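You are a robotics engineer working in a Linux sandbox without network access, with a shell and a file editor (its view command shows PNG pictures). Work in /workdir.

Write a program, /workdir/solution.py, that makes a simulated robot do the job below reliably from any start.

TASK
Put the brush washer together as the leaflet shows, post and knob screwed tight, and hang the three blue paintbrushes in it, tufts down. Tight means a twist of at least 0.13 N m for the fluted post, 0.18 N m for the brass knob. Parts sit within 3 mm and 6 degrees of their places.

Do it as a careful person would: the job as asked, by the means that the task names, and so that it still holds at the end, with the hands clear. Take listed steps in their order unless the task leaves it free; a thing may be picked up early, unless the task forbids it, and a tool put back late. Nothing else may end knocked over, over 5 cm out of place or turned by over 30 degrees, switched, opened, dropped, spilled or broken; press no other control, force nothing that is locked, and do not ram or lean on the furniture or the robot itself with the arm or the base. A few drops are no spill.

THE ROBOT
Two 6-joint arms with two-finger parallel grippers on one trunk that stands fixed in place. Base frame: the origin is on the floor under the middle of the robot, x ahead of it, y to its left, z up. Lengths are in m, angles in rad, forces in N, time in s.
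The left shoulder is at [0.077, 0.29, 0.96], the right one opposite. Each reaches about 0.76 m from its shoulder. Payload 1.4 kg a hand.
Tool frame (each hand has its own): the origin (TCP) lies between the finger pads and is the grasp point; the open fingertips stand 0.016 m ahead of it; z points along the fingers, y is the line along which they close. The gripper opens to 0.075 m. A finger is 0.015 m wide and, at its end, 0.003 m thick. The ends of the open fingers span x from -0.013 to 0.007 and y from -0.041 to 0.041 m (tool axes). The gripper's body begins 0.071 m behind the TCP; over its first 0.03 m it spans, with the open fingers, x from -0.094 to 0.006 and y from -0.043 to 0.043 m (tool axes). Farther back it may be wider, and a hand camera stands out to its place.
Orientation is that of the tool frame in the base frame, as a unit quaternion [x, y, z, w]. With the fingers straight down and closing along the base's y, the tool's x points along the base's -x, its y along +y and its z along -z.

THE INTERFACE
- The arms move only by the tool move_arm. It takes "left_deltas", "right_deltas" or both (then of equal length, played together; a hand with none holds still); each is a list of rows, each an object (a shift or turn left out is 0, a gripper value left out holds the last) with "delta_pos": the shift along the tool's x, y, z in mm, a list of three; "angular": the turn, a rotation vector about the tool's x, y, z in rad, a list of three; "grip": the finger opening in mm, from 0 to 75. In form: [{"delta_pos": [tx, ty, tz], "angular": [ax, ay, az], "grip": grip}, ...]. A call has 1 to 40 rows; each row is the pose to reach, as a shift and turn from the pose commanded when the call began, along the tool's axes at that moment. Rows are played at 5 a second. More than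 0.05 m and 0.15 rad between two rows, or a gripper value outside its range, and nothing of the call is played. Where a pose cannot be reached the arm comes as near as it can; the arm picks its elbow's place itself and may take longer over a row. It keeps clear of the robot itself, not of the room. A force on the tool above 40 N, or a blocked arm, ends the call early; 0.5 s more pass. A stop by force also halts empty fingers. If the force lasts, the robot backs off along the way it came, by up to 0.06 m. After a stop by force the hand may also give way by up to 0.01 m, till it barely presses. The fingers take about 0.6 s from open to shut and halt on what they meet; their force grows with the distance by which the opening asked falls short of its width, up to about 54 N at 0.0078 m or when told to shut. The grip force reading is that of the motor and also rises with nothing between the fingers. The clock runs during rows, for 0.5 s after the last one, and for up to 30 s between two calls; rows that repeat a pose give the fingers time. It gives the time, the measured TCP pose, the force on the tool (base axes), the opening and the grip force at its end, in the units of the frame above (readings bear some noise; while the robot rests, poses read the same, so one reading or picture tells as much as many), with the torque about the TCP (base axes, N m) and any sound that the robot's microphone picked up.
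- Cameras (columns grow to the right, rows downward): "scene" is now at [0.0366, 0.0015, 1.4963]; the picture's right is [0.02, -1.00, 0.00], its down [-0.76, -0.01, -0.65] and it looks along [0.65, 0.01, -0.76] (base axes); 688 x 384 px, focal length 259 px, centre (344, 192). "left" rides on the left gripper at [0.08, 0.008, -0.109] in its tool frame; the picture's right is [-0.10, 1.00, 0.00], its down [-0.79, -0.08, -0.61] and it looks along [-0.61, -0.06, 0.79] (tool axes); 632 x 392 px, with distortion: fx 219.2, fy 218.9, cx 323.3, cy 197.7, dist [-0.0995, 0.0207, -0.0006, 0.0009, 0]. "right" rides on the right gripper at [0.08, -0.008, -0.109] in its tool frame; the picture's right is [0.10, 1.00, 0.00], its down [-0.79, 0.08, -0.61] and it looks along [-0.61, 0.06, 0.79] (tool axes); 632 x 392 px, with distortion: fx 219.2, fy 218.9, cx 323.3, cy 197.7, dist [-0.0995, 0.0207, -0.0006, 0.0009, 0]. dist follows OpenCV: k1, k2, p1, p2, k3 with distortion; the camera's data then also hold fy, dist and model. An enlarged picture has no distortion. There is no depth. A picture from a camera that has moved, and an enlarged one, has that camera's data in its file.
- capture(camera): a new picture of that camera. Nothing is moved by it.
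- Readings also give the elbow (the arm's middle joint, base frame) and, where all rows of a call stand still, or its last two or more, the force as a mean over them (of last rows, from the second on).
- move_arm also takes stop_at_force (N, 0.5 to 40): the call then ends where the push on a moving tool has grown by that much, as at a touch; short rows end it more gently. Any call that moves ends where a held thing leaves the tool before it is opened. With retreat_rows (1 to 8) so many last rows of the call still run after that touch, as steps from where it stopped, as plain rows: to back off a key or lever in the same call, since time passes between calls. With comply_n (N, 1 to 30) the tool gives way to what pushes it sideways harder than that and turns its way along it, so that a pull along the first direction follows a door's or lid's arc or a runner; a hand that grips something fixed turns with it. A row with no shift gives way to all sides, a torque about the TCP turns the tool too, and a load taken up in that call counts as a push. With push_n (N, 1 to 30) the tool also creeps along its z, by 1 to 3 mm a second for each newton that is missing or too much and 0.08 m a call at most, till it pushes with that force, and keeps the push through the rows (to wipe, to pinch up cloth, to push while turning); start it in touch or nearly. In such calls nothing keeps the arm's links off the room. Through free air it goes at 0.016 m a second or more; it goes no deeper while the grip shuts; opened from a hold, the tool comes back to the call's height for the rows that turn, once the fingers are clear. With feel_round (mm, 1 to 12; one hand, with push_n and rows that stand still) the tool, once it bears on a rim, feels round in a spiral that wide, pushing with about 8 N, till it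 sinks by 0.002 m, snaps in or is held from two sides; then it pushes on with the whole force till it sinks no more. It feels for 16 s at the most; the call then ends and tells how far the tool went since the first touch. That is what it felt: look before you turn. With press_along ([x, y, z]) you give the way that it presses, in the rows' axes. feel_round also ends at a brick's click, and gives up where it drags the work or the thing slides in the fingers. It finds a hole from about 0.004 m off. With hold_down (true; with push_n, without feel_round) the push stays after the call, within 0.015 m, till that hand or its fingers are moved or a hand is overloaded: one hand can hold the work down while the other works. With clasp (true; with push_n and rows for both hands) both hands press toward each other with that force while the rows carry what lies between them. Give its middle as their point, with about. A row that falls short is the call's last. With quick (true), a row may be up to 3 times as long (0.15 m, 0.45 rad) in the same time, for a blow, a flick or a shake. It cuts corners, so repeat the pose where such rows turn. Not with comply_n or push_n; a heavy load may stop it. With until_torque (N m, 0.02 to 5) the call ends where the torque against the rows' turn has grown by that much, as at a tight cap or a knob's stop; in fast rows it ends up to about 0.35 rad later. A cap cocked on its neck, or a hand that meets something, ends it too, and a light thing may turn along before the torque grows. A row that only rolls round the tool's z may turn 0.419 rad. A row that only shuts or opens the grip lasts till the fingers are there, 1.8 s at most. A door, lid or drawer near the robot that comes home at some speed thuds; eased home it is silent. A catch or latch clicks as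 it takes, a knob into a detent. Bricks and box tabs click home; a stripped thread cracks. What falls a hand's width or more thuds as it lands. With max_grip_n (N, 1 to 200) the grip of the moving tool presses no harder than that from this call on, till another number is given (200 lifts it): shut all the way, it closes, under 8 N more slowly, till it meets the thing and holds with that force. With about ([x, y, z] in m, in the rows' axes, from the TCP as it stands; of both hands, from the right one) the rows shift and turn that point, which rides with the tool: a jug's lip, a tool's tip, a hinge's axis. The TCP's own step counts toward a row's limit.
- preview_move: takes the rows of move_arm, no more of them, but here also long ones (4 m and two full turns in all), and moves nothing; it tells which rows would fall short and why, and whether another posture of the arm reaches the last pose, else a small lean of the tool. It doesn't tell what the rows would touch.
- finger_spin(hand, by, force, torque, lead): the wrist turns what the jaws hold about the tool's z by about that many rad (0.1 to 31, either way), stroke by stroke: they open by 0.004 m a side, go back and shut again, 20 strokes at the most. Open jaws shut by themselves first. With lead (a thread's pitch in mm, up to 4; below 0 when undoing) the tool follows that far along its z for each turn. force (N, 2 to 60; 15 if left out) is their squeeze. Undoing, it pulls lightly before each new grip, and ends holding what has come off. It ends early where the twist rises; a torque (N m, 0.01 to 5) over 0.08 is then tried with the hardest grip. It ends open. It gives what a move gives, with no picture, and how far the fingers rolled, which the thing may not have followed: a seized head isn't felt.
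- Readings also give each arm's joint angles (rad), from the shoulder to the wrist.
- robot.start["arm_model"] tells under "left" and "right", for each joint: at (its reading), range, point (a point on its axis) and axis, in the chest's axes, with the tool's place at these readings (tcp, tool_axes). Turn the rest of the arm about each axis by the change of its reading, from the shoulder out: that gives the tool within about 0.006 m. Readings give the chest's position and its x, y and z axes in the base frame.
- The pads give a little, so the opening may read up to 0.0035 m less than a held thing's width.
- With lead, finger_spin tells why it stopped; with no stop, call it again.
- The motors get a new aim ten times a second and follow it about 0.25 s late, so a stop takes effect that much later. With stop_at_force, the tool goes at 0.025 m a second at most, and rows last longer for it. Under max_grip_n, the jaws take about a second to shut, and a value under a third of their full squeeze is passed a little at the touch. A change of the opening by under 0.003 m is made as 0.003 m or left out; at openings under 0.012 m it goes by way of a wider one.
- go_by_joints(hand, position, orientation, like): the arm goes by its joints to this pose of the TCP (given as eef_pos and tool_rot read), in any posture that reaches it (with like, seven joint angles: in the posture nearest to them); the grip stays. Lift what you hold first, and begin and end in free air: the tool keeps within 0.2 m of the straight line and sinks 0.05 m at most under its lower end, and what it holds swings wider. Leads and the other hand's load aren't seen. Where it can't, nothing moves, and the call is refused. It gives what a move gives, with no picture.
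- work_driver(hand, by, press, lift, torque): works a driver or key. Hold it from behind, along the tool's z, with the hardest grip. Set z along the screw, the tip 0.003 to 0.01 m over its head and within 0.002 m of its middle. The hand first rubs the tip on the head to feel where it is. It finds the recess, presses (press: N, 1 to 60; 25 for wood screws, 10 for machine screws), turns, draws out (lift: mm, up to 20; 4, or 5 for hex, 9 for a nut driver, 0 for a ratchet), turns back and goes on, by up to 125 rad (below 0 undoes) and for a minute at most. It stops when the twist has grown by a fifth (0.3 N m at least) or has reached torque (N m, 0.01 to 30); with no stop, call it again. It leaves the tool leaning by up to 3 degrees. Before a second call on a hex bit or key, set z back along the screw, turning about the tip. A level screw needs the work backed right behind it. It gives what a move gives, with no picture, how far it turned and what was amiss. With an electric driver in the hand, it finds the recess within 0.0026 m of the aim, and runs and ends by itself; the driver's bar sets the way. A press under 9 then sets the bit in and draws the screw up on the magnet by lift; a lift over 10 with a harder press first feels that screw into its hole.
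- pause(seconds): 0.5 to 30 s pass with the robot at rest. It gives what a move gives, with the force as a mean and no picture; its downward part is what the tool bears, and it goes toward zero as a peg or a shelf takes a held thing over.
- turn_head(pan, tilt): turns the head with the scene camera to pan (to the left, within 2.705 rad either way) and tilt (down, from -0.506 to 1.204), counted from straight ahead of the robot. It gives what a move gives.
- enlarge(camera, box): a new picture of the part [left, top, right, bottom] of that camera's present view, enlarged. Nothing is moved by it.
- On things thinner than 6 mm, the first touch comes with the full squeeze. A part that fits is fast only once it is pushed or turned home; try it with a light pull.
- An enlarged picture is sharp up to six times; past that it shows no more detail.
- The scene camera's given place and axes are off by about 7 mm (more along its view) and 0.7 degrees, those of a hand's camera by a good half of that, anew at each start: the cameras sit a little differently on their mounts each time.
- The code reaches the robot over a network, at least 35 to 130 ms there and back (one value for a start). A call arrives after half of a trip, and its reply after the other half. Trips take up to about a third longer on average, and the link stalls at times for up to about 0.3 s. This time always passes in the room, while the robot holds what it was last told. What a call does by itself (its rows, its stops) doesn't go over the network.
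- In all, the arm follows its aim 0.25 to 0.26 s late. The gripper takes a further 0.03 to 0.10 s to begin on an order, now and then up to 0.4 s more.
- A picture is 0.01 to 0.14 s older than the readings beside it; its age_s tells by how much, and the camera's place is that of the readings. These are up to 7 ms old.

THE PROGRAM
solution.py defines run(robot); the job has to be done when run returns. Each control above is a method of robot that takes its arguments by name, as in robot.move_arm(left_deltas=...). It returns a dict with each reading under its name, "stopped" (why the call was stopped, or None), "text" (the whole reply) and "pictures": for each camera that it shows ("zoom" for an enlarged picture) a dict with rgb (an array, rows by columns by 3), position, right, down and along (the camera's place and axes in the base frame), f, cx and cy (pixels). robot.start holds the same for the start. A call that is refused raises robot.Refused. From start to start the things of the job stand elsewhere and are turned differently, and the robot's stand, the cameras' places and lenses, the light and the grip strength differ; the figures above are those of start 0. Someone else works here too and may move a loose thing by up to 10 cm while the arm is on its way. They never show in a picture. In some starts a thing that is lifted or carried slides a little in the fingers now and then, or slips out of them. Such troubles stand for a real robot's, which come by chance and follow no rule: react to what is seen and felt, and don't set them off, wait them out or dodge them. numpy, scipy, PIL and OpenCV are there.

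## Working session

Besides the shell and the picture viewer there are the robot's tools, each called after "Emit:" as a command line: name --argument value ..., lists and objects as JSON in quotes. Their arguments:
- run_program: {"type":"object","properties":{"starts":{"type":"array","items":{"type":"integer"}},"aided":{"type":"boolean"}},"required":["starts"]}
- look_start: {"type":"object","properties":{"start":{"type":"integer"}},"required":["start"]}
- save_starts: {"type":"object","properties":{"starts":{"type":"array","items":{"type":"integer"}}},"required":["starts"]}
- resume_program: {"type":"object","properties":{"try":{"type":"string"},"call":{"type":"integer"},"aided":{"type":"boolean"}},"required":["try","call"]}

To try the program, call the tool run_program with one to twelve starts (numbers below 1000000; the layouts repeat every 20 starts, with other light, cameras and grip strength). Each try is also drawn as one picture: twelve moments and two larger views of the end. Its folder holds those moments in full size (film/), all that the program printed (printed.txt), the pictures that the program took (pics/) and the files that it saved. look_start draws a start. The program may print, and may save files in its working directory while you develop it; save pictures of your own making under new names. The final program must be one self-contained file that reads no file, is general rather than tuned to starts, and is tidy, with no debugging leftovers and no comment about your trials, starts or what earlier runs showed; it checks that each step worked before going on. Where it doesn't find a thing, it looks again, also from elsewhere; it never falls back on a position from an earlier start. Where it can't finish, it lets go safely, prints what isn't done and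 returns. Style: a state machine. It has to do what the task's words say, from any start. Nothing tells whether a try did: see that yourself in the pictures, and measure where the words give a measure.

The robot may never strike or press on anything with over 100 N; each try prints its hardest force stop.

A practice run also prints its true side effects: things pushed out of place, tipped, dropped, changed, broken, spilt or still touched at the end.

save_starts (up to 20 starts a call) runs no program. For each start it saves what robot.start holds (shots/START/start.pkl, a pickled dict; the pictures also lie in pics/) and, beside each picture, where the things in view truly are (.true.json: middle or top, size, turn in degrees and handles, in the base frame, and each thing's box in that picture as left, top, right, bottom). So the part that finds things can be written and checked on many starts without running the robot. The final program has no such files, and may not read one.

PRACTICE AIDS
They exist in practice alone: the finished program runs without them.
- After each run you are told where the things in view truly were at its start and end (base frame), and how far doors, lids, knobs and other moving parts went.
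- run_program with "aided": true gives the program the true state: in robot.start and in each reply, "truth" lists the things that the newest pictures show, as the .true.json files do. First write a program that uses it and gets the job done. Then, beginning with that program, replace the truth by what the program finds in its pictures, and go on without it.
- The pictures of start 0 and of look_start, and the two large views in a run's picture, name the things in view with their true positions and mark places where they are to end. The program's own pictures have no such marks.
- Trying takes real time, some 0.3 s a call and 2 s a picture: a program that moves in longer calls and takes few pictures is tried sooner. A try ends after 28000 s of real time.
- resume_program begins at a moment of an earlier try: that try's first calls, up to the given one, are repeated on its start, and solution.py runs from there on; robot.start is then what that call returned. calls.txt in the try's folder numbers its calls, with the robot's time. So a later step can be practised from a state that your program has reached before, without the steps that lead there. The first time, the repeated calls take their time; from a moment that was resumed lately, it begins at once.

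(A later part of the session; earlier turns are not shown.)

```bash
cd /workdir; cat src/c_vision.py src/d_arm.py
```

```text
# ---------------------------------------------------------------------------------------------
# Pictures, and the fitting of outlines to their edges
# ---------------------------------------------------------------------------------------------

class Body:
    """A frame, with or without a shape, whose pose is given relative to a parent frame."""

    def __init__(self, local, shape=None, parent=None, name=""):
        self.local, self.shape, self.parent, self.name = local, shape, parent, name

    @property
    def base(self):
        return np.eye(4) if self.parent is None else self.parent.world

    @property
    def world(self):
        return self.base @ self.local

    @property
    def position(self):
        return self.world[:3, 3]

    @property
    def skin(self):
        return carry(self.world, self.shape.skin)

    def rides_on(self, other):
        return self is other or (self.parent is not None and self.parent.rides_on(other))

    def put(self, world, parent=None):
        self.parent = parent
        self.local = inverse(self.base) @ world


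def camera_pose(picture):
    left, _, right = np.linalg.svd(np.array([picture["right"], picture["down"], picture["along"]]).T)
    return pose(picture["position"], left @ right)


class View:
    """A picture and the camera frame that it was taken from."""

    def __init__(self, picture, camera):
        self.camera = camera
        self.rgb = np.asarray(picture["rgb"])
        self.size = np.array(self.rgb.shape[1::-1])
        self.focal = np.array([picture["f"], picture.get("fy", picture["f"])])
        self.centre = np.array([picture["cx"], picture["cy"]]) - 0.5
        self.distortion = picture.get("dist")
        self.smooth = cv2.GaussianBlur(self.rgb.astype(np.float32), (0, 0), 0.8)
        self.grain = 0.15 + float(np.median(norm(np.diff(self.smooth[::4], axis=1))))

    def project(self, points):
        """Pixels of points in the base frame; what is behind the camera lands far outside."""
        local = carry(inverse(self.camera.world), points)
        flat = local[..., :2] / np.maximum(local[..., 2:], 1e-3)
        if self.distortion is not None:
            k1, k2, p1, p2, k3 = self.distortion
            x, y = np.moveaxis(np.clip(flat, -4, 4), -1, 0)
            r2 = x * x + y * y
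            gain = 1 + r2 * (k1 + r2 * (k2 + r2 * k3))
            flat = np.stack([x * gain + 2 * p1 * x * y + p2 * (r2 + 2 * x * x),
                             y * gain + 2 * p2 * x * y + p1 * (r2 + 2 * y * y)], -1)
        return np.where(local[..., 2:] > 0.02, flat * self.focal + self.centre, -1e4)

    def shows(self, pixels, margin=3):
        return ((pixels >= margin) & (pixels <= self.size - 1 - margin)).all(-1)

    def sample(self, pixels):
        """Interpolated colours at a two-dimensional array of pixels."""
        return cv2.remap(self.smooth, pixels.astype(np.float32), None, cv2.INTER_LINEAR,
                         borderMode=cv2.BORDER_REPLICATE)

    def cells(self, points):
        """The rows and columns of points; what lies outside the picture lands on its border."""
        pixels = (self.project(points).clip(0, self.size - 1) + 0.5).astype(int)
        return pixels[..., 1], pixels[..., 0]

    def edges_across(self, pixels, normals, reach, keep=6):
        """Offsets (px) and strengths (0 to 1) of the best edges on a line through each pixel."""
        steps = np.arange(-np.ceil(reach.max()) - 1, np.ceil(reach.max()) + 1.1, 0.5)
        line = pixels[:, None] + steps[:, None] * normals[:, None]
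        along = (normals[:, ::-1] * [-1, 1])[:, None]
        strips = [self.sample(line + side * along) for side in (-2, 0, 2)]
        mean = sum(strips) / 3
        slope = norm(mean[:, 2:] - mean[:, :-2])
        askew = norm(strips[2] - strips[0])[:, 2:-2] / 4
        before, here, after = slope[:, :-2], slope[:, 1:-1], slope[:, 2:]
        offsets = steps[2:-2] + 0.25 * (before - after) / np.minimum(before - 2 * here + after, -1e-6)
        clear = np.maximum(here - 1.5 * askew - 0.7 * self.grain, 0)
        strength = clear / (clear + 1.5 * self.grain + 0.02 * mean[:, 2:-2].mean(-1))
        strength *= (here >= before) & (here > after) & self.shows(line[:, 2:-2], 2)
        strength *= np.abs(steps[2:-2]) <= reach[:, None]
        best = np.argsort(-strength, axis=1)[:, :keep]
        strength = np.take_along_axis(strength, best, 1)
        return np.where(strength > 0, np.take_along_axis(offsets, best, 1), 1e3), strength


def outline(view, body, blockers, spacing=7):
    """The visible edge points of a body in a view: points, pixels, normals and edge numbers."""
    eye, frame = view.camera.position, body.world
    points, tangents, labels = body.shape.edges(carry(inverse(frame), eye))
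    points, tangents = carry(frame, points), tangents @ frame[:3, :3].T
    pixels = view.project(points)
    length = np.cumsum(np.minimum(norm(np.diff(pixels, axis=0, prepend=1e4)), spacing)) // spacing
    keep = np.flatnonzero((np.diff(length, prepend=-1) > 0) & view.shows(pixels))
    for other in blockers:
        if len(keep):
            back = inverse(other.world)
            keep = keep[~other.shape.hides(carry(back, points[keep]), carry(back, eye), other is body)]
    along = unit(view.project(points[keep] + 1e-4 * tangents[keep]) - pixels[keep])
    return points[keep], pixels[keep], along[:, ::-1] * [-1, 1], labels[keep]


class Fit:
    """Moves some frames until the outlines of bodies lie on the edges in the views.

    `loose` maps each frame that may move to the covariance of its twist, in its parent's axes.
    Afterwards `support` tells for each body which share of its outline was met by an edge,
    `seen` how many outline points were in view, and `covariance` how sure each frame now is.
    """

    def __init__(self, views, bodies, loose, blockers, rounds=(1, 0.4, 0.1, 0)):
        self.views, self.bodies, self.blockers = views, bodies, blockers
        self.frames = list(loose)
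        self.prior = block_diag(*loose.values())
        self.stiffness = np.linalg.inv(self.prior)
        self.random = np.random.default_rng(0)
        self.support, self.seen = dict.fromkeys(bodies, 0.0), dict.fromkeys(bodies, 0)
        self.covariance, self.merit = dict(loose), dict.fromkeys(bodies, 0.0)
        anchors = [frame.local for frame in self.frames]
        for scale in rounds:
            self.drift = np.concatenate([twist_to(f.local, a) for f, a in zip(self.frames, anchors)])
            if not self._gather(scale):
                return
            guesses = self._guess(scale) if scale else [np.zeros(len(self.drift))]
            steps = np.array([self._polish(guess) for guess in guesses])
            step = steps[self._rate(steps).argmax()]
            for frame, twist in zip(self.frames, step.reshape(-1, 6)):
                frame.local = twisted(frame.local, twist)
        self._report(step)

    def _gather(self, scale):
        """Collects outline points, how they move with each frame, and the edges near them."""
        rows = []
        for view, (number, body) in itertools.product(self.views, enumerate(self.bodies)):
            points, pixels, normals, labels = outline(view, body, self.blockers)
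            if len(points) < 3:
                continue
            pull = np.stack([((view.project(points + 1e-5 * axis) - pixels) * normals).sum(1) / 1e-5
                             for axis in (X, Y, Z)], 1)
            columns = []
            for frame in self.frames:
                axes = frame.base[:3, :3] * (int(body.rides_on(frame)) - int(view.camera.rides_on(frame)))
                columns += [pull @ axes, np.cross(points - frame.position, pull) @ axes]
            slopes = np.hstack(columns)
            blur = np.hypot(0.55, body.shape.tolerance * norm(pull))
            doubt = scale * np.sqrt(((slopes @ self.prior) * slopes).sum(1))
            offsets, strengths = view.edges_across(pixels, normals, np.minimum(3 * (doubt + blur), 60))
            weights = np.minimum(1, np.sqrt(12 / np.bincount(labels)[labels]))
            rows.append((slopes, blur, offsets, strengths, weights, np.full(len(points), number)))
        if rows:
            (self.slopes, self.blur, self.offsets, self.strengths,
             self.weights, self.owners) = map(np.concatenate, zip(*rows))
        return bool(rows) and self.strengths.any()

    def _match(self, steps, widen=1.0):
        """For each step, outline point and nearby edge: the miss in pixels and the agreement."""
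        miss = self.offsets - (steps @ self.slopes.T)[..., None]
        return miss, self.strengths / (1 + (miss / (1.5 * widen * self.blur[:, None])) ** 2) ** 2

    def _rate(self, steps, widen=1.0):
        total = steps + self.drift
        strain = ((total @ self.stiffness) * total).sum(1)
        return self._match(steps, widen)[1].max(-1) @ self.weights - 0.5 * strain

    def _guess(self, scale, count=200, keep=5):
        """Draws poses by pinning random outline points to random edges; returns the best."""
        means = np.zeros((count, len(self.drift)))
        covariances = np.tile(self.prior * scale ** 2, (count, 1, 1))
        chance = self.strengths.max(1) * self.weights * self.slopes.any(1) + 1e-9
        chance /= np.sqrt(np.bincount(self.owners, chance))[self.owners]
        each = np.arange(count)
        for _ in range(8 + len(self.drift)):
            point = self.random.choice(len(chance), count, p=chance / chance.sum())
            slope = self.slopes[point]
            gain = np.einsum("hij,hj->hi", covariances, slope)
            variance = (gain * slope).sum(1) + (1.5 * self.blur[point]) ** 2
            miss = self.offsets[point] - (means * slope).sum(1)[:, None]
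            odds = self.strengths[point] ** 2 * np.exp(-0.5 * miss ** 2 / variance[:, None])
            pick = (odds / self.random.exponential(size=odds.shape)).argmax(1)
            used = (odds[each, pick] > 0.02) / variance
            means += gain * (used * miss[each, pick])[:, None]
            covariances -= used[:, None, None] * gain[:, :, None] * gain[:, None, :]
        return [np.zeros(len(self.drift)), *means[np.argsort(-self._rate(means, 2.0))[:keep]]]

    def _normal_equations(self, step, widen):
        miss, agreement = self._match(step, widen)
        nearest = np.arange(len(miss)), agreement.argmax(1)
        weighted = self.slopes.T * (agreement[nearest] * self.weights / self.blur ** 2)
        return (weighted @ self.slopes + self.stiffness,
                weighted @ miss[nearest] - self.stiffness @ (step + self.drift))

    def _polish(self, step):
        for widen in (3, 2.5, 2, 2, 1.5, 1.5, 1, 1, 1):
            step = step + np.linalg.solve(*self._normal_equations(step, widen))
        return step

    def _report(self, step):
        covariance = np.linalg.inv(self._normal_equations(step, 1)[0])
        for k, frame in enumerate(self.frames):
            self.covariance[frame] = covariance[6 * k:6 * k + 6, 6 * k:6 * k + 6]
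        agreement = self._match(step)[1].max(1)
        for number, body in enumerate(self.bodies):
            own = agreement[self.owners == number]
            self.seen[body], self.merit[body] = len(own), float((own - 0.15).sum())
            self.support[body] = float((own > 0.12).sum() / max(len(own), 1))


class Search:
    """Rates many poses of a shape at once, by the edges in a view that nothing known accounts for."""

    def __init__(self, view, known):
        self.view = view
        fresh = np.ones(view.rgb.shape[:2], np.float32)
        for body in known:
            for pixel in outline(view, body, known, 3)[1]:
                cv2.circle(fresh, pixel.round().astype(int).tolist(), 4, 0, -1)
        down, right = np.gradient(view.smooth, axis=(0, 1))
        slopes = [norm(x * right + y * down) for x, y in around(1, 16)[:8].tolist()]
        floor = 1.5 * view.grain + 0.02 * view.smooth.mean(-1)
        maps = []
        for across, along in zip(slopes, slopes[4:] + slopes[:4]):
            clear = np.maximum(across - 1.5 * along - 0.7 * view.grain, 0)
            near = cv2.dilate(fresh * clear / (clear + floor), np.ones((3, 3)))
            maps.append(near - cv2.blur(near, (31, 31)))
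        self.maps = np.pad(np.array(maps)[:, 1:-1, 1:-1], ((0, 0), (1, 1), (1, 1)))

    def lively(self, spots, count=15000):
        """Those spots in view, at most so many, that have the most edges round them."""
        spots = spots[self.view.shows(self.view.project(spots))]
        busy = cv2.blur(self.maps.max(0) ** 2, (31, 31))
        return spots[np.argsort(-busy[self.view.cells(spots)])[:count]]

    def _rate(self, shape, stance, spots):
        """The best of some neighbouring spots for one stance, with their scores."""
        middle = spots.mean(0)
        ghost = Body(shifted(stance, middle), shape)
        points, _, normals, _ = outline(self.view, ghost, [ghost], 4)
        layers = (np.arctan2(normals[:, 1], normals[:, 0]) * 8 / np.pi).round().astype(int) % 8
        for count, keep in ((24, 200), (120, 12)):
            step = len(points) // count + 1
            rows, columns = self.view.cells(points[::step] + (spots - middle)[:, None])
            scores = step * self.maps[layers[::step], rows, columns].sum(1)
            best = np.argsort(-scores)[:keep]
            spots, scores = spots[best], scores[best]
        return [(score, shifted(stance, spot)) for score, spot in zip(scores, spots)]

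    def best(self, shape, stances, spots, count):
        """The best poses, all different, among some stances shifted to some spots."""
        tiles = (spots[:, :2] // 0.16) @ [1, 100]
        rated = [result for tile in np.unique(tiles) for stance in stances
                 for result in self._rate(shape, stance, spots[tiles == tile])]
        rated.sort(key=lambda result: -result[0])
        poses = []
        for _, frame in rated[:400]:
            if len(poses) < count and all(norm(twist_to(frame, other) * LEVER) > 9 * MM for other in poses):
                poses.append(frame)
        return poses


# ---------------------------------------------------------------------------------------------
# An arm: its kinematics, what is learned about their errors, and its moves
# ---------------------------------------------------------------------------------------------

class Chain:
    """The nominal kinematics of the six joints; joints and poses may come in whole arrays."""

    def __init__(self, model, chest):
        real = norm(np.array(model["axis"])) > 0.5
        self.zero, self.limits = np.array(model["at"])[real], np.array(model["range"])[real].T
        self.points = carry(chest, model["point"])[real]
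        self.axes = unit(np.array(model["axis"])[real] @ chest[:3, :3].T)
        self.tool = chest @ pose(model["tcp"], rot(rotvec(np.array(model["tool_axes"]).T)))
        self.wrist = self.points[5] + self.axes[5] * ((self.points[4] - self.points[5]) @ self.axes[5])
        self.upper, self.fore = np.diff(self.points[1:4], axis=0)
        self.bend = angle_about(self.axes[1], self.upper, self.fore)
        self.limits[0, 1:3] = LEAST_SHOULDER_PITCH, self.zero[2] - self.bend + LEAST_BEND

    def links(self, joints):
        """How each link has moved from the posture of the model."""
        turns = np.moveaxis(joints - self.zero, -1, 0)
        return list(itertools.accumulate(map(hinge, self.axes, turns, self.points), np.matmul))

    def forward(self, joints):
        return self.links(joints)[-1] @ self.tool

    def solve(self, goals):
        """The joints for tool poses; they lie beyond their limits where a pose is out of reach."""
        swing_axis, pitch_axis, _, _, yaw_axis, roll_axis = self.axes
        foot, wrist = self.points[0], np.r_[self.wrist, 1]
        motion = goals @ inverse(self.tool)
        swing = angle_about(swing_axis, self.wrist - foot, (motion @ wrist)[..., :3] - foot)
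        motion = hinge(swing_axis, -swing, foot) @ motion
        pitch = angle_about(pitch_axis, roll_axis, motion[..., :3, :3] @ roll_axis)
        reach = (motion @ wrist + hinge(pitch_axis, pitch) @ np.r_[self.points[3] - self.wrist, 0])[..., :3]
        reach -= self.points[1]
        motion = hinge(pitch_axis, -pitch) @ motion
        yaw = angle_about(yaw_axis, roll_axis, motion[..., :3, :3] @ roll_axis)
        roll = angle_about(roll_axis, yaw_axis, (hinge(yaw_axis, -yaw) @ motion)[..., :3, :3] @ yaw_axis)
        upper, fore = norm(self.upper), norm(self.fore)
        elbow = np.arccos(((norm(reach) ** 2 - upper ** 2 - fore ** 2) / (2 * upper * fore)).clip(-1, 1)) - self.bend
        shoulder = angle_about(pitch_axis, self.upper + hinge(pitch_axis, elbow)[..., :3, :3] @ self.fore, reach)
        return self.zero + np.stack([swing, shoulder, elbow, pitch - shoulder - elbow, yaw, roll], -1)

    def room(self, joints):
        """How far (in rad) the joints are from their limits, and the wrist from lying over the shoulder."""
        links = self.links(joints)
        ahead = links[0][..., :3, :3] @ unit((self.wrist - self.points[0]) * [1, 1, 0])
        reach = (((links[3] @ np.r_[self.wrist, 1])[..., :3] - self.points[0]) * ahead).sum(-1)
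        inside = np.minimum(joints - self.limits[0], self.limits[1] - joints).min(-1)
        return np.minimum(inside, (reach - LEAST_WRIST_REACH) / norm(self.fore))

    def lines(self, joints):
        """A point on each joint's axis, and the axes."""
        links = np.stack(self.links(joints), -3)
        points = (links[..., :3, :3] @ self.points[..., None])[..., 0] + links[..., :3, 3]
        return points, (links[..., :3, :3] @ self.axes[..., None])[..., 0]

    def loads(self, joints):
        """A rough figure for the torque that the arm's weight puts on each joint."""
        points, axes = self.lines(joints)
        weights = np.triu(np.tile([0, 6, 11, 9, 3.5, 7], (6, 1)))
        levers = weights @ points - weights.sum(1)[:, None] * points
        return (axes * np.cross(Z, levers)).sum(-1)


class Arm:
    """One arm. `tool` is the best guess of where the tool truly is, `reading` where the motors say.

    The two differ by `errors`, which a Kalman filter learns from the hand's pictures: joint offsets,
    sag under weight, a twist of the base, a lasting twist of the tool and one that fades with travel.
    """

    FADING = spread(1.0, 0.2)
    PRIOR = block_diag(np.diag(np.array([1, 1, 1, 3, 3, 3]) * DEG) ** 2,
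                       np.diag(np.array([0.1, 0.1, 0.15, 0.7, 0.7, 0.1]) * DEG) ** 2,
                       spread(9, 0.7), spread(2, 0.5), FADING)

    def __init__(self, robot, side):
        start = robot.start
        self.robot, self.side, self.outward = robot, side, 1 if side == "left" else -1
        self.chain = Chain(start["arm_model"][side], pose(start["chest position"], np.array(start["chest axes"]).T))
        self.shoulder = np.r_[self.chain.points[0, :2], self.chain.points[1, 2]]
        self.errors, self.doubt = np.zeros(30), self.PRIOR.copy()
        self.tool = Body(np.eye(4), PALM)
        self.fingers = [Body(np.eye(4), FINGERS[sign], self.tool) for sign in (-1, 1)]
        self.read(start)
        self.command, self.learned_at = self.reading, self.joints
        self.camera = Body(inverse(self.reading) @ camera_pose(start["pictures"][side]), parent=self.tool, name=side)
        self.parked = self.chain.solve(pose([0.23, 0.435 * self.outward, 1.0]) @ hinge(Z, 0.7 * self.outward) @ DOWN)

    def read(self, reply):
        position, turn, self.force, self.moment, self.opening = (
            np.array(reply[f"{self.side}_{name}"])
            for name in ("eef_pos", "tool_rot", "contact_force", "moment", "opening"))
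        self.reading = pose(position, Rotation.from_quat(turn).as_matrix())
        self.joints = self.chain.solve(self.reading)
        self.tool.local = self.true_pose(self.joints)
        for sign, finger in zip((-1, 1), self.fingers):
            finger.local = pose(sign * self.opening / 2 * Y)

    def _terms(self, errors):
        offsets, sag, base, lasting, fading = errors.reshape(5, 6)
        return offsets, sag, twisted(MIDDLE, base) @ inverse(MIDDLE), twisted(np.eye(4), lasting + fading)

    def true_pose(self, joints, change=0.0):
        offsets, sag, base, tool = self._terms(self.errors + change)
        return base @ self.chain.forward(joints + offsets + sag * self.chain.loads(joints)) @ tool

    def joints_for(self, goals):
        offsets, sag, base, tool = self._terms(self.errors)
        joints = self.chain.solve(inverse(base) @ goals @ inverse(tool)) - offsets
        return joints - sag * self.chain.loads(joints - sag * self.chain.loads(joints))

    def _sensitivity(self):
        here = self.true_pose(self.joints)
        return np.array([twist_to(self.true_pose(self.joints, step), here) for step in 1e-5 * np.eye(30)]).T / 1e-5

    def forecast(self):
        """Brings the filter up to the present posture and returns the covariance of the tool's pose."""
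        keep = np.r_[np.ones(24), np.full(6, np.exp(-norm(self.joints - self.learned_at) / 0.4))]
        self.errors, self.doubt = keep * self.errors, np.outer(keep, keep) * self.doubt
        self.doubt[24:, 24:] += (1.15 - keep[-1] ** 2) * self.FADING
        self.learned_at, self.tool.local = self.joints, self.true_pose(self.joints)
        slopes = self._sensitivity()
        return slopes @ self.doubt @ slopes.T

    def learn(self, covariance):
        """Takes over the pose to which a fit has moved the tool, with the covariance that it left."""
        slopes = self._sensitivity()
        before = slopes @ self.doubt @ slopes.T
        gain = self.doubt @ slopes.T @ np.linalg.inv(before)
        for _ in range(3):
            self.errors += gain @ twist_to(self.tool.local, self.true_pose(self.joints))
        self.doubt -= gain @ (before - covariance) @ gain.T

    def balls(self, joints, opening):
        """Centres and radii of balls that cover the hand and the arm, for one or many postures."""
        fingers = [FINGER_BALLS * [1, sign, 1, 1] + [0, sign * opening / 2, 0, 0] for sign in (-1, 1)]
        hand = np.vstack([*fingers, HAND_BALLS * [1, self.outward, 1, 1]])
        links, points = self.chain.links(joints), self.chain.points
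        limbs = [carry_each(links[k], np.linspace(points[k + 1], points[k], count, endpoint=False))
                 for k, count in ((1, 4), (2, 6), (3, 1))]
        centres = np.concatenate([carry_each(self.true_pose(joints), hand[:, :3]), *limbs], -2)
        return centres, np.r_[hand[:, 3], np.full(11, LIMB_RADIUS)]

    @property
    def lag(self):
        """How far the command lies ahead of the tool; the soft joints push in proportion."""
        return twist_to(self.command, self.reading)

    def play(self, commands, opening=None, **options):
        """Sends poses in the motors' terms as rows; tells if they ran without a stop on torque."""
        grip = {} if opening is None else {"grip": float(opening / MM)}
        for first in range(0, len(commands), 40):
            batch = commands[first:first + 40]
            rows = [{"delta_pos": (step[:3, 3] / MM).tolist(), "angular": rotvec(step[:3, :3]).tolist(), **grip}
                    for step in inverse(self.command) @ batch]
            reply = self.robot.move_arm(**{f"{self.side}_deltas": rows}, **options)
            self.read(reply)
            if reply["stopped"] or "out of reach" in reply["text"]:
                self.command, reason = self.reading, reply["stopped"] or "fell short"
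                if "until_torque" in options and "torque" in reason:
                    return False
                raise Trouble(f"the {self.side} arm {reason}")
            self.command = batch[-1]
        return True

    def follow(self, route):
        """Goes through a list of postures, gathering and losing speed gently."""
        postures = np.concatenate([np.linspace(a, b, 30) for a, b in zip([self.joints, *route], route)])
        poses = self.chain.forward(postures)
        steps = np.array([twist_to(b, a) for a, b in zip(poses, poses[1:])])
        rows = np.r_[0, np.cumsum(np.maximum(norm(steps[:, :3]) / 0.026, norm(steps[:, 3:]) / 0.085))]
        times = rows[-1] * np.sin(np.linspace(0, np.pi / 2, int(rows[-1]) + 4)[1:]) ** 2
        self.play(self.chain.forward(np.array([np.interp(times, rows, joint) for joint in postures.T]).T))

    def aim(self, goal, press=0.0):
        """The command that has the tool truly at a pose, its pads pressing down with some force."""
        joints = self.joints_for(goal)
        if self.chain.room(joints) < -0.03:
            raise Trouble(f"the {self.side} arm cannot reach")
        points, axes = self.chain.lines(joints)
        levers = np.cross(axes, carry(self.chain.forward(joints), PAD) - points)[:, 2]
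        return self.chain.forward(joints - press * levers / JOINT_STIFFNESS)

    def steer(self, command, step=6 * MM):
        count = int(norm(twist_to(command, self.command) * LEVER) / step) + 1
        self.play([*between(self.command, command, count), command])

    def glide(self, goal, step=6 * MM, press=0.0):
        """Goes straight to a true pose."""
        self.steer(self.aim(goal, press), step)

    def nudge(self, twist, point=np.zeros(3), step=2 * MM):
        """Moves the command on by a true twist about a point of the tool, keeping its corrections."""
        here = self.tool.world
        there = twisted(here @ pose(point), twist) @ pose(-point)
        self.steer(self.aim(there) @ inverse(self.aim(here)) @ self.command, step)

    def shift(self, offset):
        self.nudge(np.r_[offset, 0, 0, 0], step=6 * MM)

    def settle(self, goal):
        """Nudges the tool until its pads are where a true pose has them, or something holds it back."""
        unhindered = self.lag
        for _ in range(6):
            miss = twist_to(goal @ pose(PAD), self.tool.world @ pose(PAD))
            if norm(miss * [1, 1, 0.6, 0.04, 0.04, 0.02]) < MM or norm((self.lag - unhindered) * LEVER) > 10 * MM:
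                break
            self.nudge(0.8 * miss.clip(-0.01, 0.01), PAD)

    def grip(self, opening, force=200):
        self.play([self.command] * 2, opening, max_grip_n=force)


def between(start, end, count):
    twist = twist_to(end, start)
    return [twisted(start, twist * (k + 1) / count) for k in range(count)]
```

```bash
cd /workdir; cat src/e_bench.py src/f_plan.py
```

```text
# ---------------------------------------------------------------------------------------------
# The bench: what is known about the things, and the looks that keep it up to date
# ---------------------------------------------------------------------------------------------

SPINS = hinge(Z, np.arange(36) * 10 * DEG)
ON_BOARD = spread((2, 2, 0.05), (0.05, 0.05, 3))
AT_REST = spread((2.5, 2.5, 0.3), (0.3, 0.3, 3))
ON_SEAT = spread((0.5, 0.5, 2), 2)
ON_THREAD = spread((0.1, 0.1, 1.5), 0.3)
ANYHOW = spread(3, 5)


class Part(Body):
    def __init__(self, kind):
        super().__init__(np.eye(4), kind.shape, name=kind.name)
        self.kind, self.done = kind, False

    def stances(self, tilt):
        """The poses about the part's mark that have its axis tilted so, and the mark's height at rest."""
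        step = min(3 * MM / (0.35 * self.shape.height), 10 * DEG)
        turns = hinge(Z, np.linspace(0, 2 * np.pi, 1 + int(2 * np.pi * np.sin(tilt) / step), endpoint=False))
        stances = turns @ hinge(Y, tilt) @ pose(-self.kind.mark * Z)
        heights = (self.shape.solids[:, :2] - self.kind.mark) * np.cos(tilt) - self.shape.solids[:, 3:] * np.sin(tilt)
        return stances, -heights.min()


class Bench:
    def __init__(self, robot):
        self.robot = robot
        self.arms = [Arm(robot, side) for side in ("left", "right")]
        self.head = Body(np.eye(4), name="scene")
        self.pot, *self.parts = (Part(kind) for kind in KINDS)
        self.disc, self.brushes = self.parts[2], self.parts[4:]
        self.trunk, self.board = Body(np.eye(4), TRUNK, name="trunk"), Body(np.eye(4), BOARD, name="board")
        self.fixtures = [self.trunk, *(Body(np.eye(4), shape, self.board) for shape in (LEAFLET_ZONE, WALLS))]
        self.table, self.rests = Body(np.eye(4), TABLE, self.board), []
        self.known = []

    def other(self, arm):
        return self.arms[arm is self.arms[0]]

    def load(self, arm):
        return next((part for part in self.known if part.parent is arm.tool), None)

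    def forget(self, part):
        part.put(part.world)
        part.done = False
        self.known = [body for body in self.known if not body.rides_on(part)]

    def admit(self, part):
        self.known += [body for body in (self.pot, *self.parts) if body.rides_on(part)]

    @property
    def missing(self):
        return [part for part in (self.pot, *self.parts) if part not in self.known]

    @property
    def ground(self):
        return [self.board, self.table, *self.rests]

    @property
    def stack(self):
        """The pot and what is mounted on it."""
        return [body for body in self.known if body.rides_on(self.pot)]

    @property
    def blockers(self):
        hands = [body for arm in self.arms for body in (arm.tool, *arm.fingers)]
        return [self.board, self.trunk, *self.known, *hands]

    def seats(self, part):
        """The free places at which a part belongs, the farthest from the brushes' arm first."""
        brushes = np.mean([brush.position for brush in self.brushes], 0)
        shoulder = min((arm.shoulder for arm in self.arms), key=lambda point: norm(point - brushes))
        facing = rot(Z * angle_about(Z, X, shoulder - self.pot.position))
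        spots = [self.pot.position]
        if part in self.brushes:
            hung = [brush.position for brush in self.brushes if brush.parent is self.pot and brush is not part]
            spots = [hole for hole in carry(self.disc.world, np.c_[HOLES, np.zeros(3)] * MM)
                     if all(norm((hole - tip)[:2]) > 25 * MM for tip in hung)]
        return [pose([*spot[:2], self.pot.position[2] + part.kind.seat], facing)
                for spot in sorted(spots, key=lambda spot: -norm(spot - shoulder))]

    def seat_near(self, part, point):
        return min((seat[:3, 3] for seat in self.seats(part)), key=lambda spot: norm(spot - point))

    def off_seat(self, part):
        """How far the middle of a part lies from where it belongs."""
        half = part.shape.height / 2 * Z
        return carry(part.world, half) - half - self.seat_near(part, part.position)

    def seated(self, part):
        return norm(self.off_seat(part) * [0.6, 0.6, 1]) < 3 * MM and slant(part.world) < 6 * DEG

    def mount(self, part):
        """Notes that a part now stands upright on the stack."""
        seat = self.seat_near(part, part.position)
        part.put(tipped(part.world, [*seat[:2], max(part.position[2], seat[2])], Z), self.pot)

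    def capture(self, camera):
        return View(self.robot.capture(camera=camera.name)["pictures"][camera.name], camera)

    def _detail(self, camera, low, high):
        corners = [int(round(value)) for value in (*low, *high)]
        return self.robot.enlarge(camera=camera.name, box=corners)["pictures"]["zoom"]

    def enlarge(self, wide, points):
        """A close view of some points, from the camera of a wide view."""
        pixels = wide.project(points).clip(0, wide.size)
        half = np.clip(0.55 * np.ptp(pixels, axis=0) + 6, wide.size / 12, wide.size / 2)
        middle = np.clip((pixels.min(0) + pixels.max(0)) / 2, half, wide.size - half)
        return View(self._detail(wide.camera, middle - half, middle + half), wide.camera)

    def overview(self):
        """One sharp view of the board and what is round it, pieced together from enlarged ones."""
        wide = self.capture(self.head)
        pixels = wide.project(carry(self.board.world, np.array(box((-200, 230), (-520, 520), (0, 90))) * MM))
        tile = wide.size // 4
        counts = np.ceil(np.ptp(pixels, axis=0) / tile).astype(int).clip(1, 4)
        first = ((pixels.min(0) + pixels.max(0) - counts * tile) // 2).clip(0, wide.size - counts * tile)
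        rows = [[self._detail(self.head, first + tile * (column, row), first + tile * (column + 1, row + 1))
                 for column in range(counts[0])] for row in range(counts[1])]
        rgb = np.vstack([np.hstack([piece["rgb"] for piece in row]) for row in rows])
        return View({**rows[0][0], "rgb": rgb}, self.head)

    def find_board(self, pan, tilt):
        """Finds the board, and sets the head's camera right by it and by the robot's own trunk."""
        self.robot.turn_head(pan=pan, tilt=tilt)
        picture = self.robot.capture(camera="scene")["pictures"]["scene"]
        self.head.local = camera_pose(picture)
        wide, pair = View(picture, self.head), [self.board, self.trunk]
        stances, spots = hinge(Z, np.arange(-25, 26) * DEG), lattice((250, 650), (-250, 250), [BOARD_TOP], 6)
        for self.board.local in Search(wide, []).best(BOARD, stances, spots, 1):
            loose = {self.head: spread(10, 0.8), self.board: spread((12, 12, 1), (0.02, 0.02, 1))}
            if Fit([wide], pair, loose, pair).support[self.board] > 0.6:
                overview = self.overview()
                Fit([wide, overview], pair, {frame: covariance / 4 for frame, covariance in loose.items()}, pair)
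                return overview
        return None

    def _tinted(self, view, kind, spots):
        """Those spots at which a view shows the colour of a kind of part, and not a known part of that kind."""
        ground = carry(self.board.world, lattice((-150, 150), (-410, 410), [0], 10))
        ground = ground[view.shows(view.project(ground))]
        shades = np.log(view.smooth + 1) @ kind.tint[0]
        shades -= np.median(shades[view.cells(ground)] if len(ground) else shades)
        for twin in self.known:
            if twin.shape is kind.shape:
                cv2.fillConvexPoly(shades, cv2.convexHull(np.int32(view.cells(twin.skin))[::-1].T.copy()), -9)
        ring = around(kind.spot, 5) @ view.camera.world[:3, :2].T
        return spots[np.median(shades[view.cells(spots[:, None] + ring)], 1) > kind.tint[1]]

    def find(self, part, view):
        """Searches a view for a part, first as it would rest and then at any tilt, and on other things."""
        search, known_as = Search(view, self.blockers), part.world
        resting = [(tilt, 8.5 * (part in self.brushes)) for tilt in part.kind.tilts]
        fallen = [(tilt, 8) for tilt in range(15, 180, 15)] + [(tilt, 46) for tilt in (0, 15, 90)]
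        for lies, covariance in ((resting, AT_REST), (fallen, ANYHOW)):
            starts = []
            for tilt, rise in lies:
                stances, height = part.stances(tilt * DEG)
                spots = carry(self.board.world, lattice((-200, 260), (-620, 620), [height / MM + rise], 2))
                starts += search.best(part.shape, stances, search.lively(self._tinted(view, part.kind, spots)), 4)
            self.admit(part)
            starts = [tipped(known_as, start[:3, 3], start[:3, 2]) for start in starts + self.seats(part)]
            if self.choose_pose([view], part, starts, covariance):
                if self.disc.rides_on(part):
                    self.find_holes([view])
                return True
            self.forget(part)
        return False

    def note_rests(self):
        """Notes the little blocks that the brushes are laid out on."""
        spots = [carry(brush.world, along * MM * Z) for brush in self.brushes if brush in self.known
                 for along in (40, 128)]
        self.rests = [Body(pose([x, y, self.board.position[2]]), REST) for x, y, _ in spots]

    def check_places(self, overview):
        """Forgets the loose things that a view from the head no longer shows where they were."""
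        fit = self.fit([overview], {self.head: spread(0.5, 0.05), self.pot: ON_BOARD})
        for part in [part for part in self.known if part.parent is None]:
            if fit.seen[part] > 8 and fit.support[part] < 0.5:
                self.forget(part)

    def find_holes(self, views):
        """Finds the least turn that matches the disc's holes; once it is mounted, the stack turns with it."""
        body = self.disc.parent or self.disc
        holes = Body(np.eye(4), DISC_HOLES, self.disc)
        marks = [holes, *(brush for brush in self.brushes if brush.parent is body)]
        blockers = [holes, *(other for other in self.blockers if other is not self.disc)]
        results = []
        for body.local in body.local @ hinge(Z, np.arange(-60, 60, 3) * DEG):
            fit = Fit(views, marks, {body: spread(0.1, (0.02, 0.02, 2))}, blockers, rounds=(1, 0))
            results.append((sum(fit.merit.values()), body.local))
        dbg('   choose holes', ' '.join(f'{r[0]:.0f}' for r in results))
        body.local = max(results, key=lambda result: result[0])[1]

    def choose_pose(self, views, body, starts, covariance):
        """Fits a body from several poses and keeps the best, or the first of equals; tells if it is good."""
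        riders = [other for other in self.known if other.rides_on(body)]
        results = [(0.0, False, body.local)]
        for number, body.local in enumerate(starts):
            fit = Fit(views, riders, {body: covariance}, self.blockers, rounds=(1, 0.3, 0))
            whole = sum(len(outline(view, body, [body])[0]) for view in views)
            good = fit.support[body] > 0.55 and fit.merit[body] > 0.1 * whole + 3
            results.append((sum(fit.merit.values()) + 2 * (number == 0), good, body.local))
        dbg('   choose', body.name, ' '.join(f'{r[0]:.0f}/{int(r[1])}' for r in results[1:]))
        _, good, body.local = max(results, key=lambda result: result[0])
        return good

    def calibrate_camera(self, arm):
        """Finds how the hand's camera sits on its mount from the outlines of the fingers."""
        wide = self.capture(arm.camera)
        Fit([wide], arm.fingers, {arm.camera: spread(5, 0.3)}, arm.fingers)
        points = np.vstack([outline(wide, finger, [])[0] for finger in arm.fingers])
        Fit([wide, self.enlarge(wide, points)], arm.fingers, {arm.camera: spread(2, 0.3)}, arm.fingers)

    def fit(self, views, loose):
        """Fits the hands that took the views, and the loose things, to the views."""
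        arms = [arm for arm in self.arms if any(view.camera is arm.camera for view in views)]
        fingers = [finger for arm in arms for finger in arm.fingers if len(arms) > 1]
        bodies = [self.board] + [body for body in self.known if body.parent in (None, self.pot) or body in loose]
        fit = Fit(views, bodies + fingers, {**{arm.tool: arm.forecast() for arm in arms}, **loose}, self.blockers)
        for arm in arms:
            if sum(fit.seen[body] * (fit.support[body] - 0.4) for body in bodies) > 5:
                arm.learn(fit.covariance[arm.tool])
            arm.tool.local = arm.true_pose(arm.joints)
        return fit

    def glance(self, arm):
        """Takes a wide view from a hand and learns from it where that hand is."""
        wide = self.capture(arm.camera)
        self.fit([wide], {})
        return wide

    def views(self, arms, focus):
        """A wide view from each of some hands, and then a close view of some points from each."""
        wides = [self.glance(arm) for arm in arms]
        return wides + [self.enlarge(wide, focus) for wide in wides]

    def expect(self, fit, part):
        """Gives a part up as lost if a fit should have met it, with what it carries, and has not."""
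        seen, support = np.array([(fit.seen[body], fit.support[body]) for body in fit.bodies if body.rides_on(part)]).T
        if seen @ support < 0.47 * seen.sum() - 5:
            self.forget(part)
            raise Trouble(f"the {part.name} is not where it was")

    def measure(self, views, loose):
        fit = self.fit(views, loose)
        for part in reversed(loose):
            self.expect(fit, part)

    def pin_down(self, part, first, arm):
        """Measures a part that was found in a first view from a second side; tells if it is truly there."""
        slides = pose(np.outer(sorted(range(-12, 7), key=abs), 9 * MM * unit(part.position - first.camera.position)))
        views = self.views([arm], np.vstack(carry_each(slides[:5], part.skin)))
        self.choose_pose([first, *views], part, slides @ part.local, ANYHOW)
        self.fit([first, *views], {part: ANYHOW})
        second = Fit(views, [part], {part: spread(0.3, 0.3)}, self.blockers)
        if second.seen[part] > 12 and second.support[part] < 0.45:
            self.forget(part)
            return False
        off = self.off_seat(part)
        if self.seated(part) or (part.kind.torque and norm(off[:2]) < 3 * MM and abs(off[2]) < 10 * MM):
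            self.mount(part)
            part.done = not part.kind.torque
        return True


# ---------------------------------------------------------------------------------------------
# Planning: routes, grasps and places to look from
# ---------------------------------------------------------------------------------------------

Grasp = collections.namedtuple("Grasp", "ease arm hold opening")

# Manners of gripping, the best first: their worth, the shift along the part (in lengths of it),
# how much less deep the fingers reach, and how much wider than the part they open.
MANNERS = [(1, 0, 0, 16 * MM), (0.8, 0, 3.5 * MM, 16 * MM),
           (0.7, 0.06, 3.5 * MM, 8 * MM), (0.7, -0.06, 3.5 * MM, 8 * MM)]
HOVER = 25 * MM


def hold_pose(kind, lean, along=0.0, shy=0.0):
    """The tool's pose in the frame of a part that it holds by the waist, leaning from its axis."""
    height = kind.waist + along * kind.shape.height + (2.5 + 8 * abs(np.cos(lean)) + 7.3 * abs(np.sin(lean))) * MM
    return pose(height * Z) @ hinge(Y, -lean) @ DOWN @ pose(-PAD - shy * Z)


def above(part, takes):
    """The poses at which the hand hovers before it goes down to take a part."""
    return pose((part.skin[:, 2].max() + 35 * MM - takes[..., 2, 3:]).clip(35 * MM, 60 * MM) * Z) @ takes


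def welcome(part):
    """How welcome each of the spins is on a seat: the disc's holes should lie as the seat has them."""
    return 1 - (0.45 if part.shape is DISC else 0) * (1 - np.cos(np.arange(36) * 30 * DEG))


class Planner:
    def __init__(self, bench):
        self.bench = bench
        self.random = np.random.default_rng(0)

    def clearance(self, arm, joints, opening, ignore=(), only=None, slack=0.0):
        """The least distance of an arm, and of its load with some slack under it, from everything else."""
        bench, load = self.bench, self.bench.load(arm)
        centres, radii = arm.balls(joints, opening)
        bodies = [body for body in bench.known + bench.ground + bench.fixtures if body not in ignore]
        if load in bodies:
            skin = carry_each(arm.true_pose(joints) @ load.local, load.shape.skin)
            centres = np.concatenate([centres, *(skin - sink * Z for sink in {0.0, slack})], -2)
            radii = np.r_[radii, np.zeros(centres.shape[-2] - len(radii))]
        gaps = [body.shape.distance(carry(inverse(body.world), centres))
                for body in only or bodies if body.parent is not arm.tool]
        if not only:
            other = bench.other(arm)
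            others, sizes = other.balls(other.joints, other.opening)
            big = sizes > 6 * MM
            tip = np.vstack([others[big], other.tool.position]), np.r_[sizes[big], other.opening / 2 + 0.015]
            gaps.append((cdist(centres.reshape(-1, 3), tip[0]) - tip[1] - 0.01).min(1).reshape(centres.shape[:-1]))
            gaps.append(np.where(radii < LIMB_RADIUS, norm(centres - arm.shoulder) - SHOULDER_RADIUS, np.inf))
        return (np.min(gaps, 0) - radii).min(-1)

    def ease(self, arm, goals, opening, close=(), ignore=()):
        """How easy each pose is for the arm: 1 is comfortable, 0 or less impossible.

        The hand may come right up to the bodies in `close`, and should keep well off the others.
        """
        joints = arm.joints_for(goals)
        ease = np.minimum((arm.chain.room(joints) - 0.04) / 0.25, 1)
        fits = ease > 0
        if fits.any():
            gap = self.clearance(arm, joints[fits], opening, [*close, *ignore]) / (15 * MM)
            if close:
                gap = np.minimum(gap, self.clearance(arm, joints[fits], opening, ignore, close) / (2 * MM))
            ease[fits] = np.minimum(ease[fits], gap)
        return ease * (1 - 0.02 * norm(joints[..., 4:] - [np.pi / 2, 0]))

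    def route(self, arm, goal, detours=200, slack=15 * MM):
        """Postures through which the arm gets to a goal posture without touching anything, or None."""
        ends = np.array([arm.joints, goal])
        poses = arm.true_pose(ends)
        gaps = self.clearance(arm, ends, arm.opening, slack=slack) - 2 * MM
        least_room = min(*arm.chain.room(ends), 0) - 0.01
        low, high = arm.chain.limits + [[0.05], [-0.05]]

        def lifted(rise):
            lifts = [pose((poses[:, 2, 3].max() + rise - end[2, 3]) * Z) for end in poses]
            return list(arm.joints_for(lifts @ poses).clip(low, high))

        def detour():
            first, last = lifted(self.random.uniform(0, 0.1))
            via = (first + last) / 2 + self.random.normal([0, -0.3, 0, 0, 0, 0], 0.4)
            return [first, via.clip(low, high), last][self.random.integers(2):3 - self.random.integers(2)]

        def path(way):
            return np.concatenate([np.linspace(a, b, 2 + int(norm(b - a) / 0.03))
                                   for a, b in zip([arm.joints, *way], [*way, goal])])

        def clear(postures):
            away = norm(arm.true_pose(postures)[:, None, :3, 3] - poses[:, :3, 3])
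            needed = (gaps + 0.2 * (away - 25 * MM).clip(0)).min(1).clip(None, 12 * MM)
            return ((arm.chain.room(postures) > least_room).all()
                    and (self.clearance(arm, postures, arm.opening, slack=slack) > needed).all())

        def ways():
            yield from [[], *map(lifted, (0, 0.03, 0.06, 0.1, 0.15))]
            yield from sorted((detour() for _ in range(detours)), key=lambda way: len(path(way)))

        return next(([*way, goal] for way in ways() if clear(path(way)[::6]) and clear(path(way))), None)

    def way_out(self, arm, frame):
        """The best straight shift that takes the open hand from a pose toward free air."""
        back, inward = -frame[:3, 2], unit((arm.shoulder - frame[:3, 3]) * [1, 1, 0])
        ways = unit(np.array([back, back + Z, Z, 2 * back + inward, back + inward, inward]))
        shifts = ways[:, None] * np.arange(16)[:, None] * 5 * MM
        joints = arm.joints_for(pose(shifts) @ frame)
        gaps, room = self.clearance(arm, joints, arm.opening), arm.chain.room(joints)
        reached = (room > min(room[0, 0] - 0.005, 0.02)).cumprod(1)
        scrape = np.maximum.accumulate(min(gaps[0, 0] - 0.5 * MM, 3 * MM) - gaps, 1).clip(0)
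        gain = gaps.clip(None, HOVER) - gaps[0, 0] - 0.02 * norm(shifts) - np.arange(6)[:, None] * 2 * MM
        return shifts.reshape(-1, 3)[(gain * reached / (1 + 2 * scrape / MM)).argmax()]

    def taking(self, arm, part, holds, opening):
        """How easy it is to take a part with each of some holds; the fingers should close level."""
        takes = part.world @ holds
        ease, level = np.full(takes.shape[:-2], -1.0), 1 - 3 * np.abs(takes[..., 2, 1])
        takes = takes[level > 0]
        ease[level > 0] = level[level > 0] * np.minimum(self.ease(arm, takes, opening, [part, *self.bench.ground]),
                                                        self.ease(arm, above(part, takes), opening, [part]))
        return ease

    def setting(self, arm, part, seat, holds):
        """How easy it is to set a part on a seat with each of some holds, spun about its axis."""
        bench, kind = self.bench, part.kind
        sets, rise = seat @ holds, pose((kind.entry - kind.seat + HOVER) * Z)
        close = [Body(seat, part.shape), *bench.stack, bench.board]
        ease = np.minimum(self.ease(arm, sets, kind.width + 10 * MM, close, [part]),
                          self.ease(arm, rise @ sets, kind.width, ignore=[part]))
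        return np.min([np.roll(ease, shift, 0) for shift in range(7 if kind.torque else 1)], 0)

    def grasp(self, part):
        """The easiest way to take a part to its seat or, failing that, just to take it."""
        leans, seat, grasps = np.arange(-110, 111, 5) * DEG, self.bench.seats(part)[0], []
        for worth, along, shy, play in MANNERS:
            holds = SPINS[:, None] @ np.array([hold_pose(part.kind, lean, along, shy) for lean in leans])
            opening = part.kind.width + play
            for arm in self.bench.arms:
                taking, setting = self.taking(arm, part, holds, opening), self.setting(arm, part, seat, holds)
                setting = np.max([share * np.roll(setting, -k, 0) for k, share in enumerate(welcome(part))], 0)
                ease = np.minimum(taking, np.maximum(setting, 0.02 * taking)) * (1 - 0.3 * np.abs(leans - 20 * DEG))
                grasps.append(Grasp(worth * ease.max(), arm, holds.reshape(-1, 4, 4)[ease.argmax()], opening))
            best = max(grasps, key=lambda grasp: grasp.ease)
            if best.ease > 0.3:
                break
        return best

    def goal(self, arm, part, seat):
        """The seat, spun about its axis to suit the arm that holds a part, and how easy it then is."""
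        ease = self.setting(arm, part, seat, SPINS @ inverse(part.local)) * welcome(part)
        return ease.max(), seat @ SPINS[ease.argmax()]

    def stroke(self, arm, part, holds, starts):
        """The longest clockwise run of tool poses round a mounted part, begun within some steps of a hold."""
        poses = part.world @ hinge(Z, -np.arange(72) * 10 * DEG)[:, None] @ holds
        free = self.ease(arm, poses[:36], part.kind.width + 12 * MM, self.bench.stack) > 0.25
        runs = [poses[first:first + np.argmin(np.roll(free[:, k], -first)), k]
                for k in range(len(holds)) for first in range(starts)]
        return max(runs, key=len)

    def resting_place(self, arm, part):
        """A tool pose that lays the held part on a free spot of the board, upright if it can stand."""
        bench, axis = self.bench, (DOWN @ part.local)[:3, 2]
        spots = carry(bench.board.world, lattice((-120, 120), (-360, 360), [0.5], 60))
        places = []
        for wanted in (Z, X, -X):
            if round(90 * (1 - wanted[2])) in part.kind.tilts:
                tool = pose(axes=rot(turn_between(axis, wanted))) @ DOWN
                skin = carry(tool @ part.local, part.shape.skin)
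                tool = shifted(tool, -np.r_[skin[:, :2].mean(0), skin[:, 2].min()])
                goals = (pose(spots)[:, None] @ SPINS[::3] @ tool).reshape(-1, 4, 4)
                reach = np.abs(carry_each(inverse(bench.board.world) @ goals @ part.local, part.shape.skin))
                goals = goals[(reach[..., :2] < BOARD_CORNERS[0]).all((1, 2))]
                ease = np.min([self.ease(arm, pose(rise * Z) @ goals, part.kind.width + 16 * MM, [bench.board])
                               for rise in (2 * MM, HOVER)], 0)
                ease *= (1 + wanted[2]) * (1 - norm(goals[:, :3, 3] - MIDDLE[:3, 3]))
                places.append((ease.max(), goals[ease.argmax()]))
        ease, place = max(places, key=lambda entry: entry[0])
        if ease <= 0:
            raise Trouble(f"there is no place for the {part.name}")
        return place

    def lookout(self, arm, spot, rival, descent=0.0):
        """A posture from which a hand's camera sees a spot across the view of a rival camera.

        It leaves the other arm room for a descent.
        """
        eyes = []
        for far, rise, aside in itertools.product((0.24, 0.3, 0.36), (0.2, 0.4, 0.6), (-0.6, -0.3, 0, 0.3, 0.6)):
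            eye = pose([-far * np.cos(rise), 0, far * np.sin(rise)]) @ hinge(Z, aside) @ hinge(Y, rise - 0.25)
            eyes.append(pose(spot) @ SPINS @ eye @ pose(axes=np.array([Y, Z, X]).T))
        eyes = np.concatenate(eyes)
        goals = eyes @ inverse(arm.camera.local)
        offsets = eyes[:, :3, 3] - spot
        across = np.abs(np.sin(angle_about(Z, rival - spot, offsets)))
        ease = np.min([self.ease(arm, pose(rise * Z) @ goals, arm.opening) for rise in {0, descent / 2, descent}], 0)
        merit = ease * (0.1 + across) * (1.2 - norm(offsets) - 1.5 * offsets[:, 2])
        return arm.joints_for(goals[merit.argmax()]) if merit.max() > 0 else arm.parked
```

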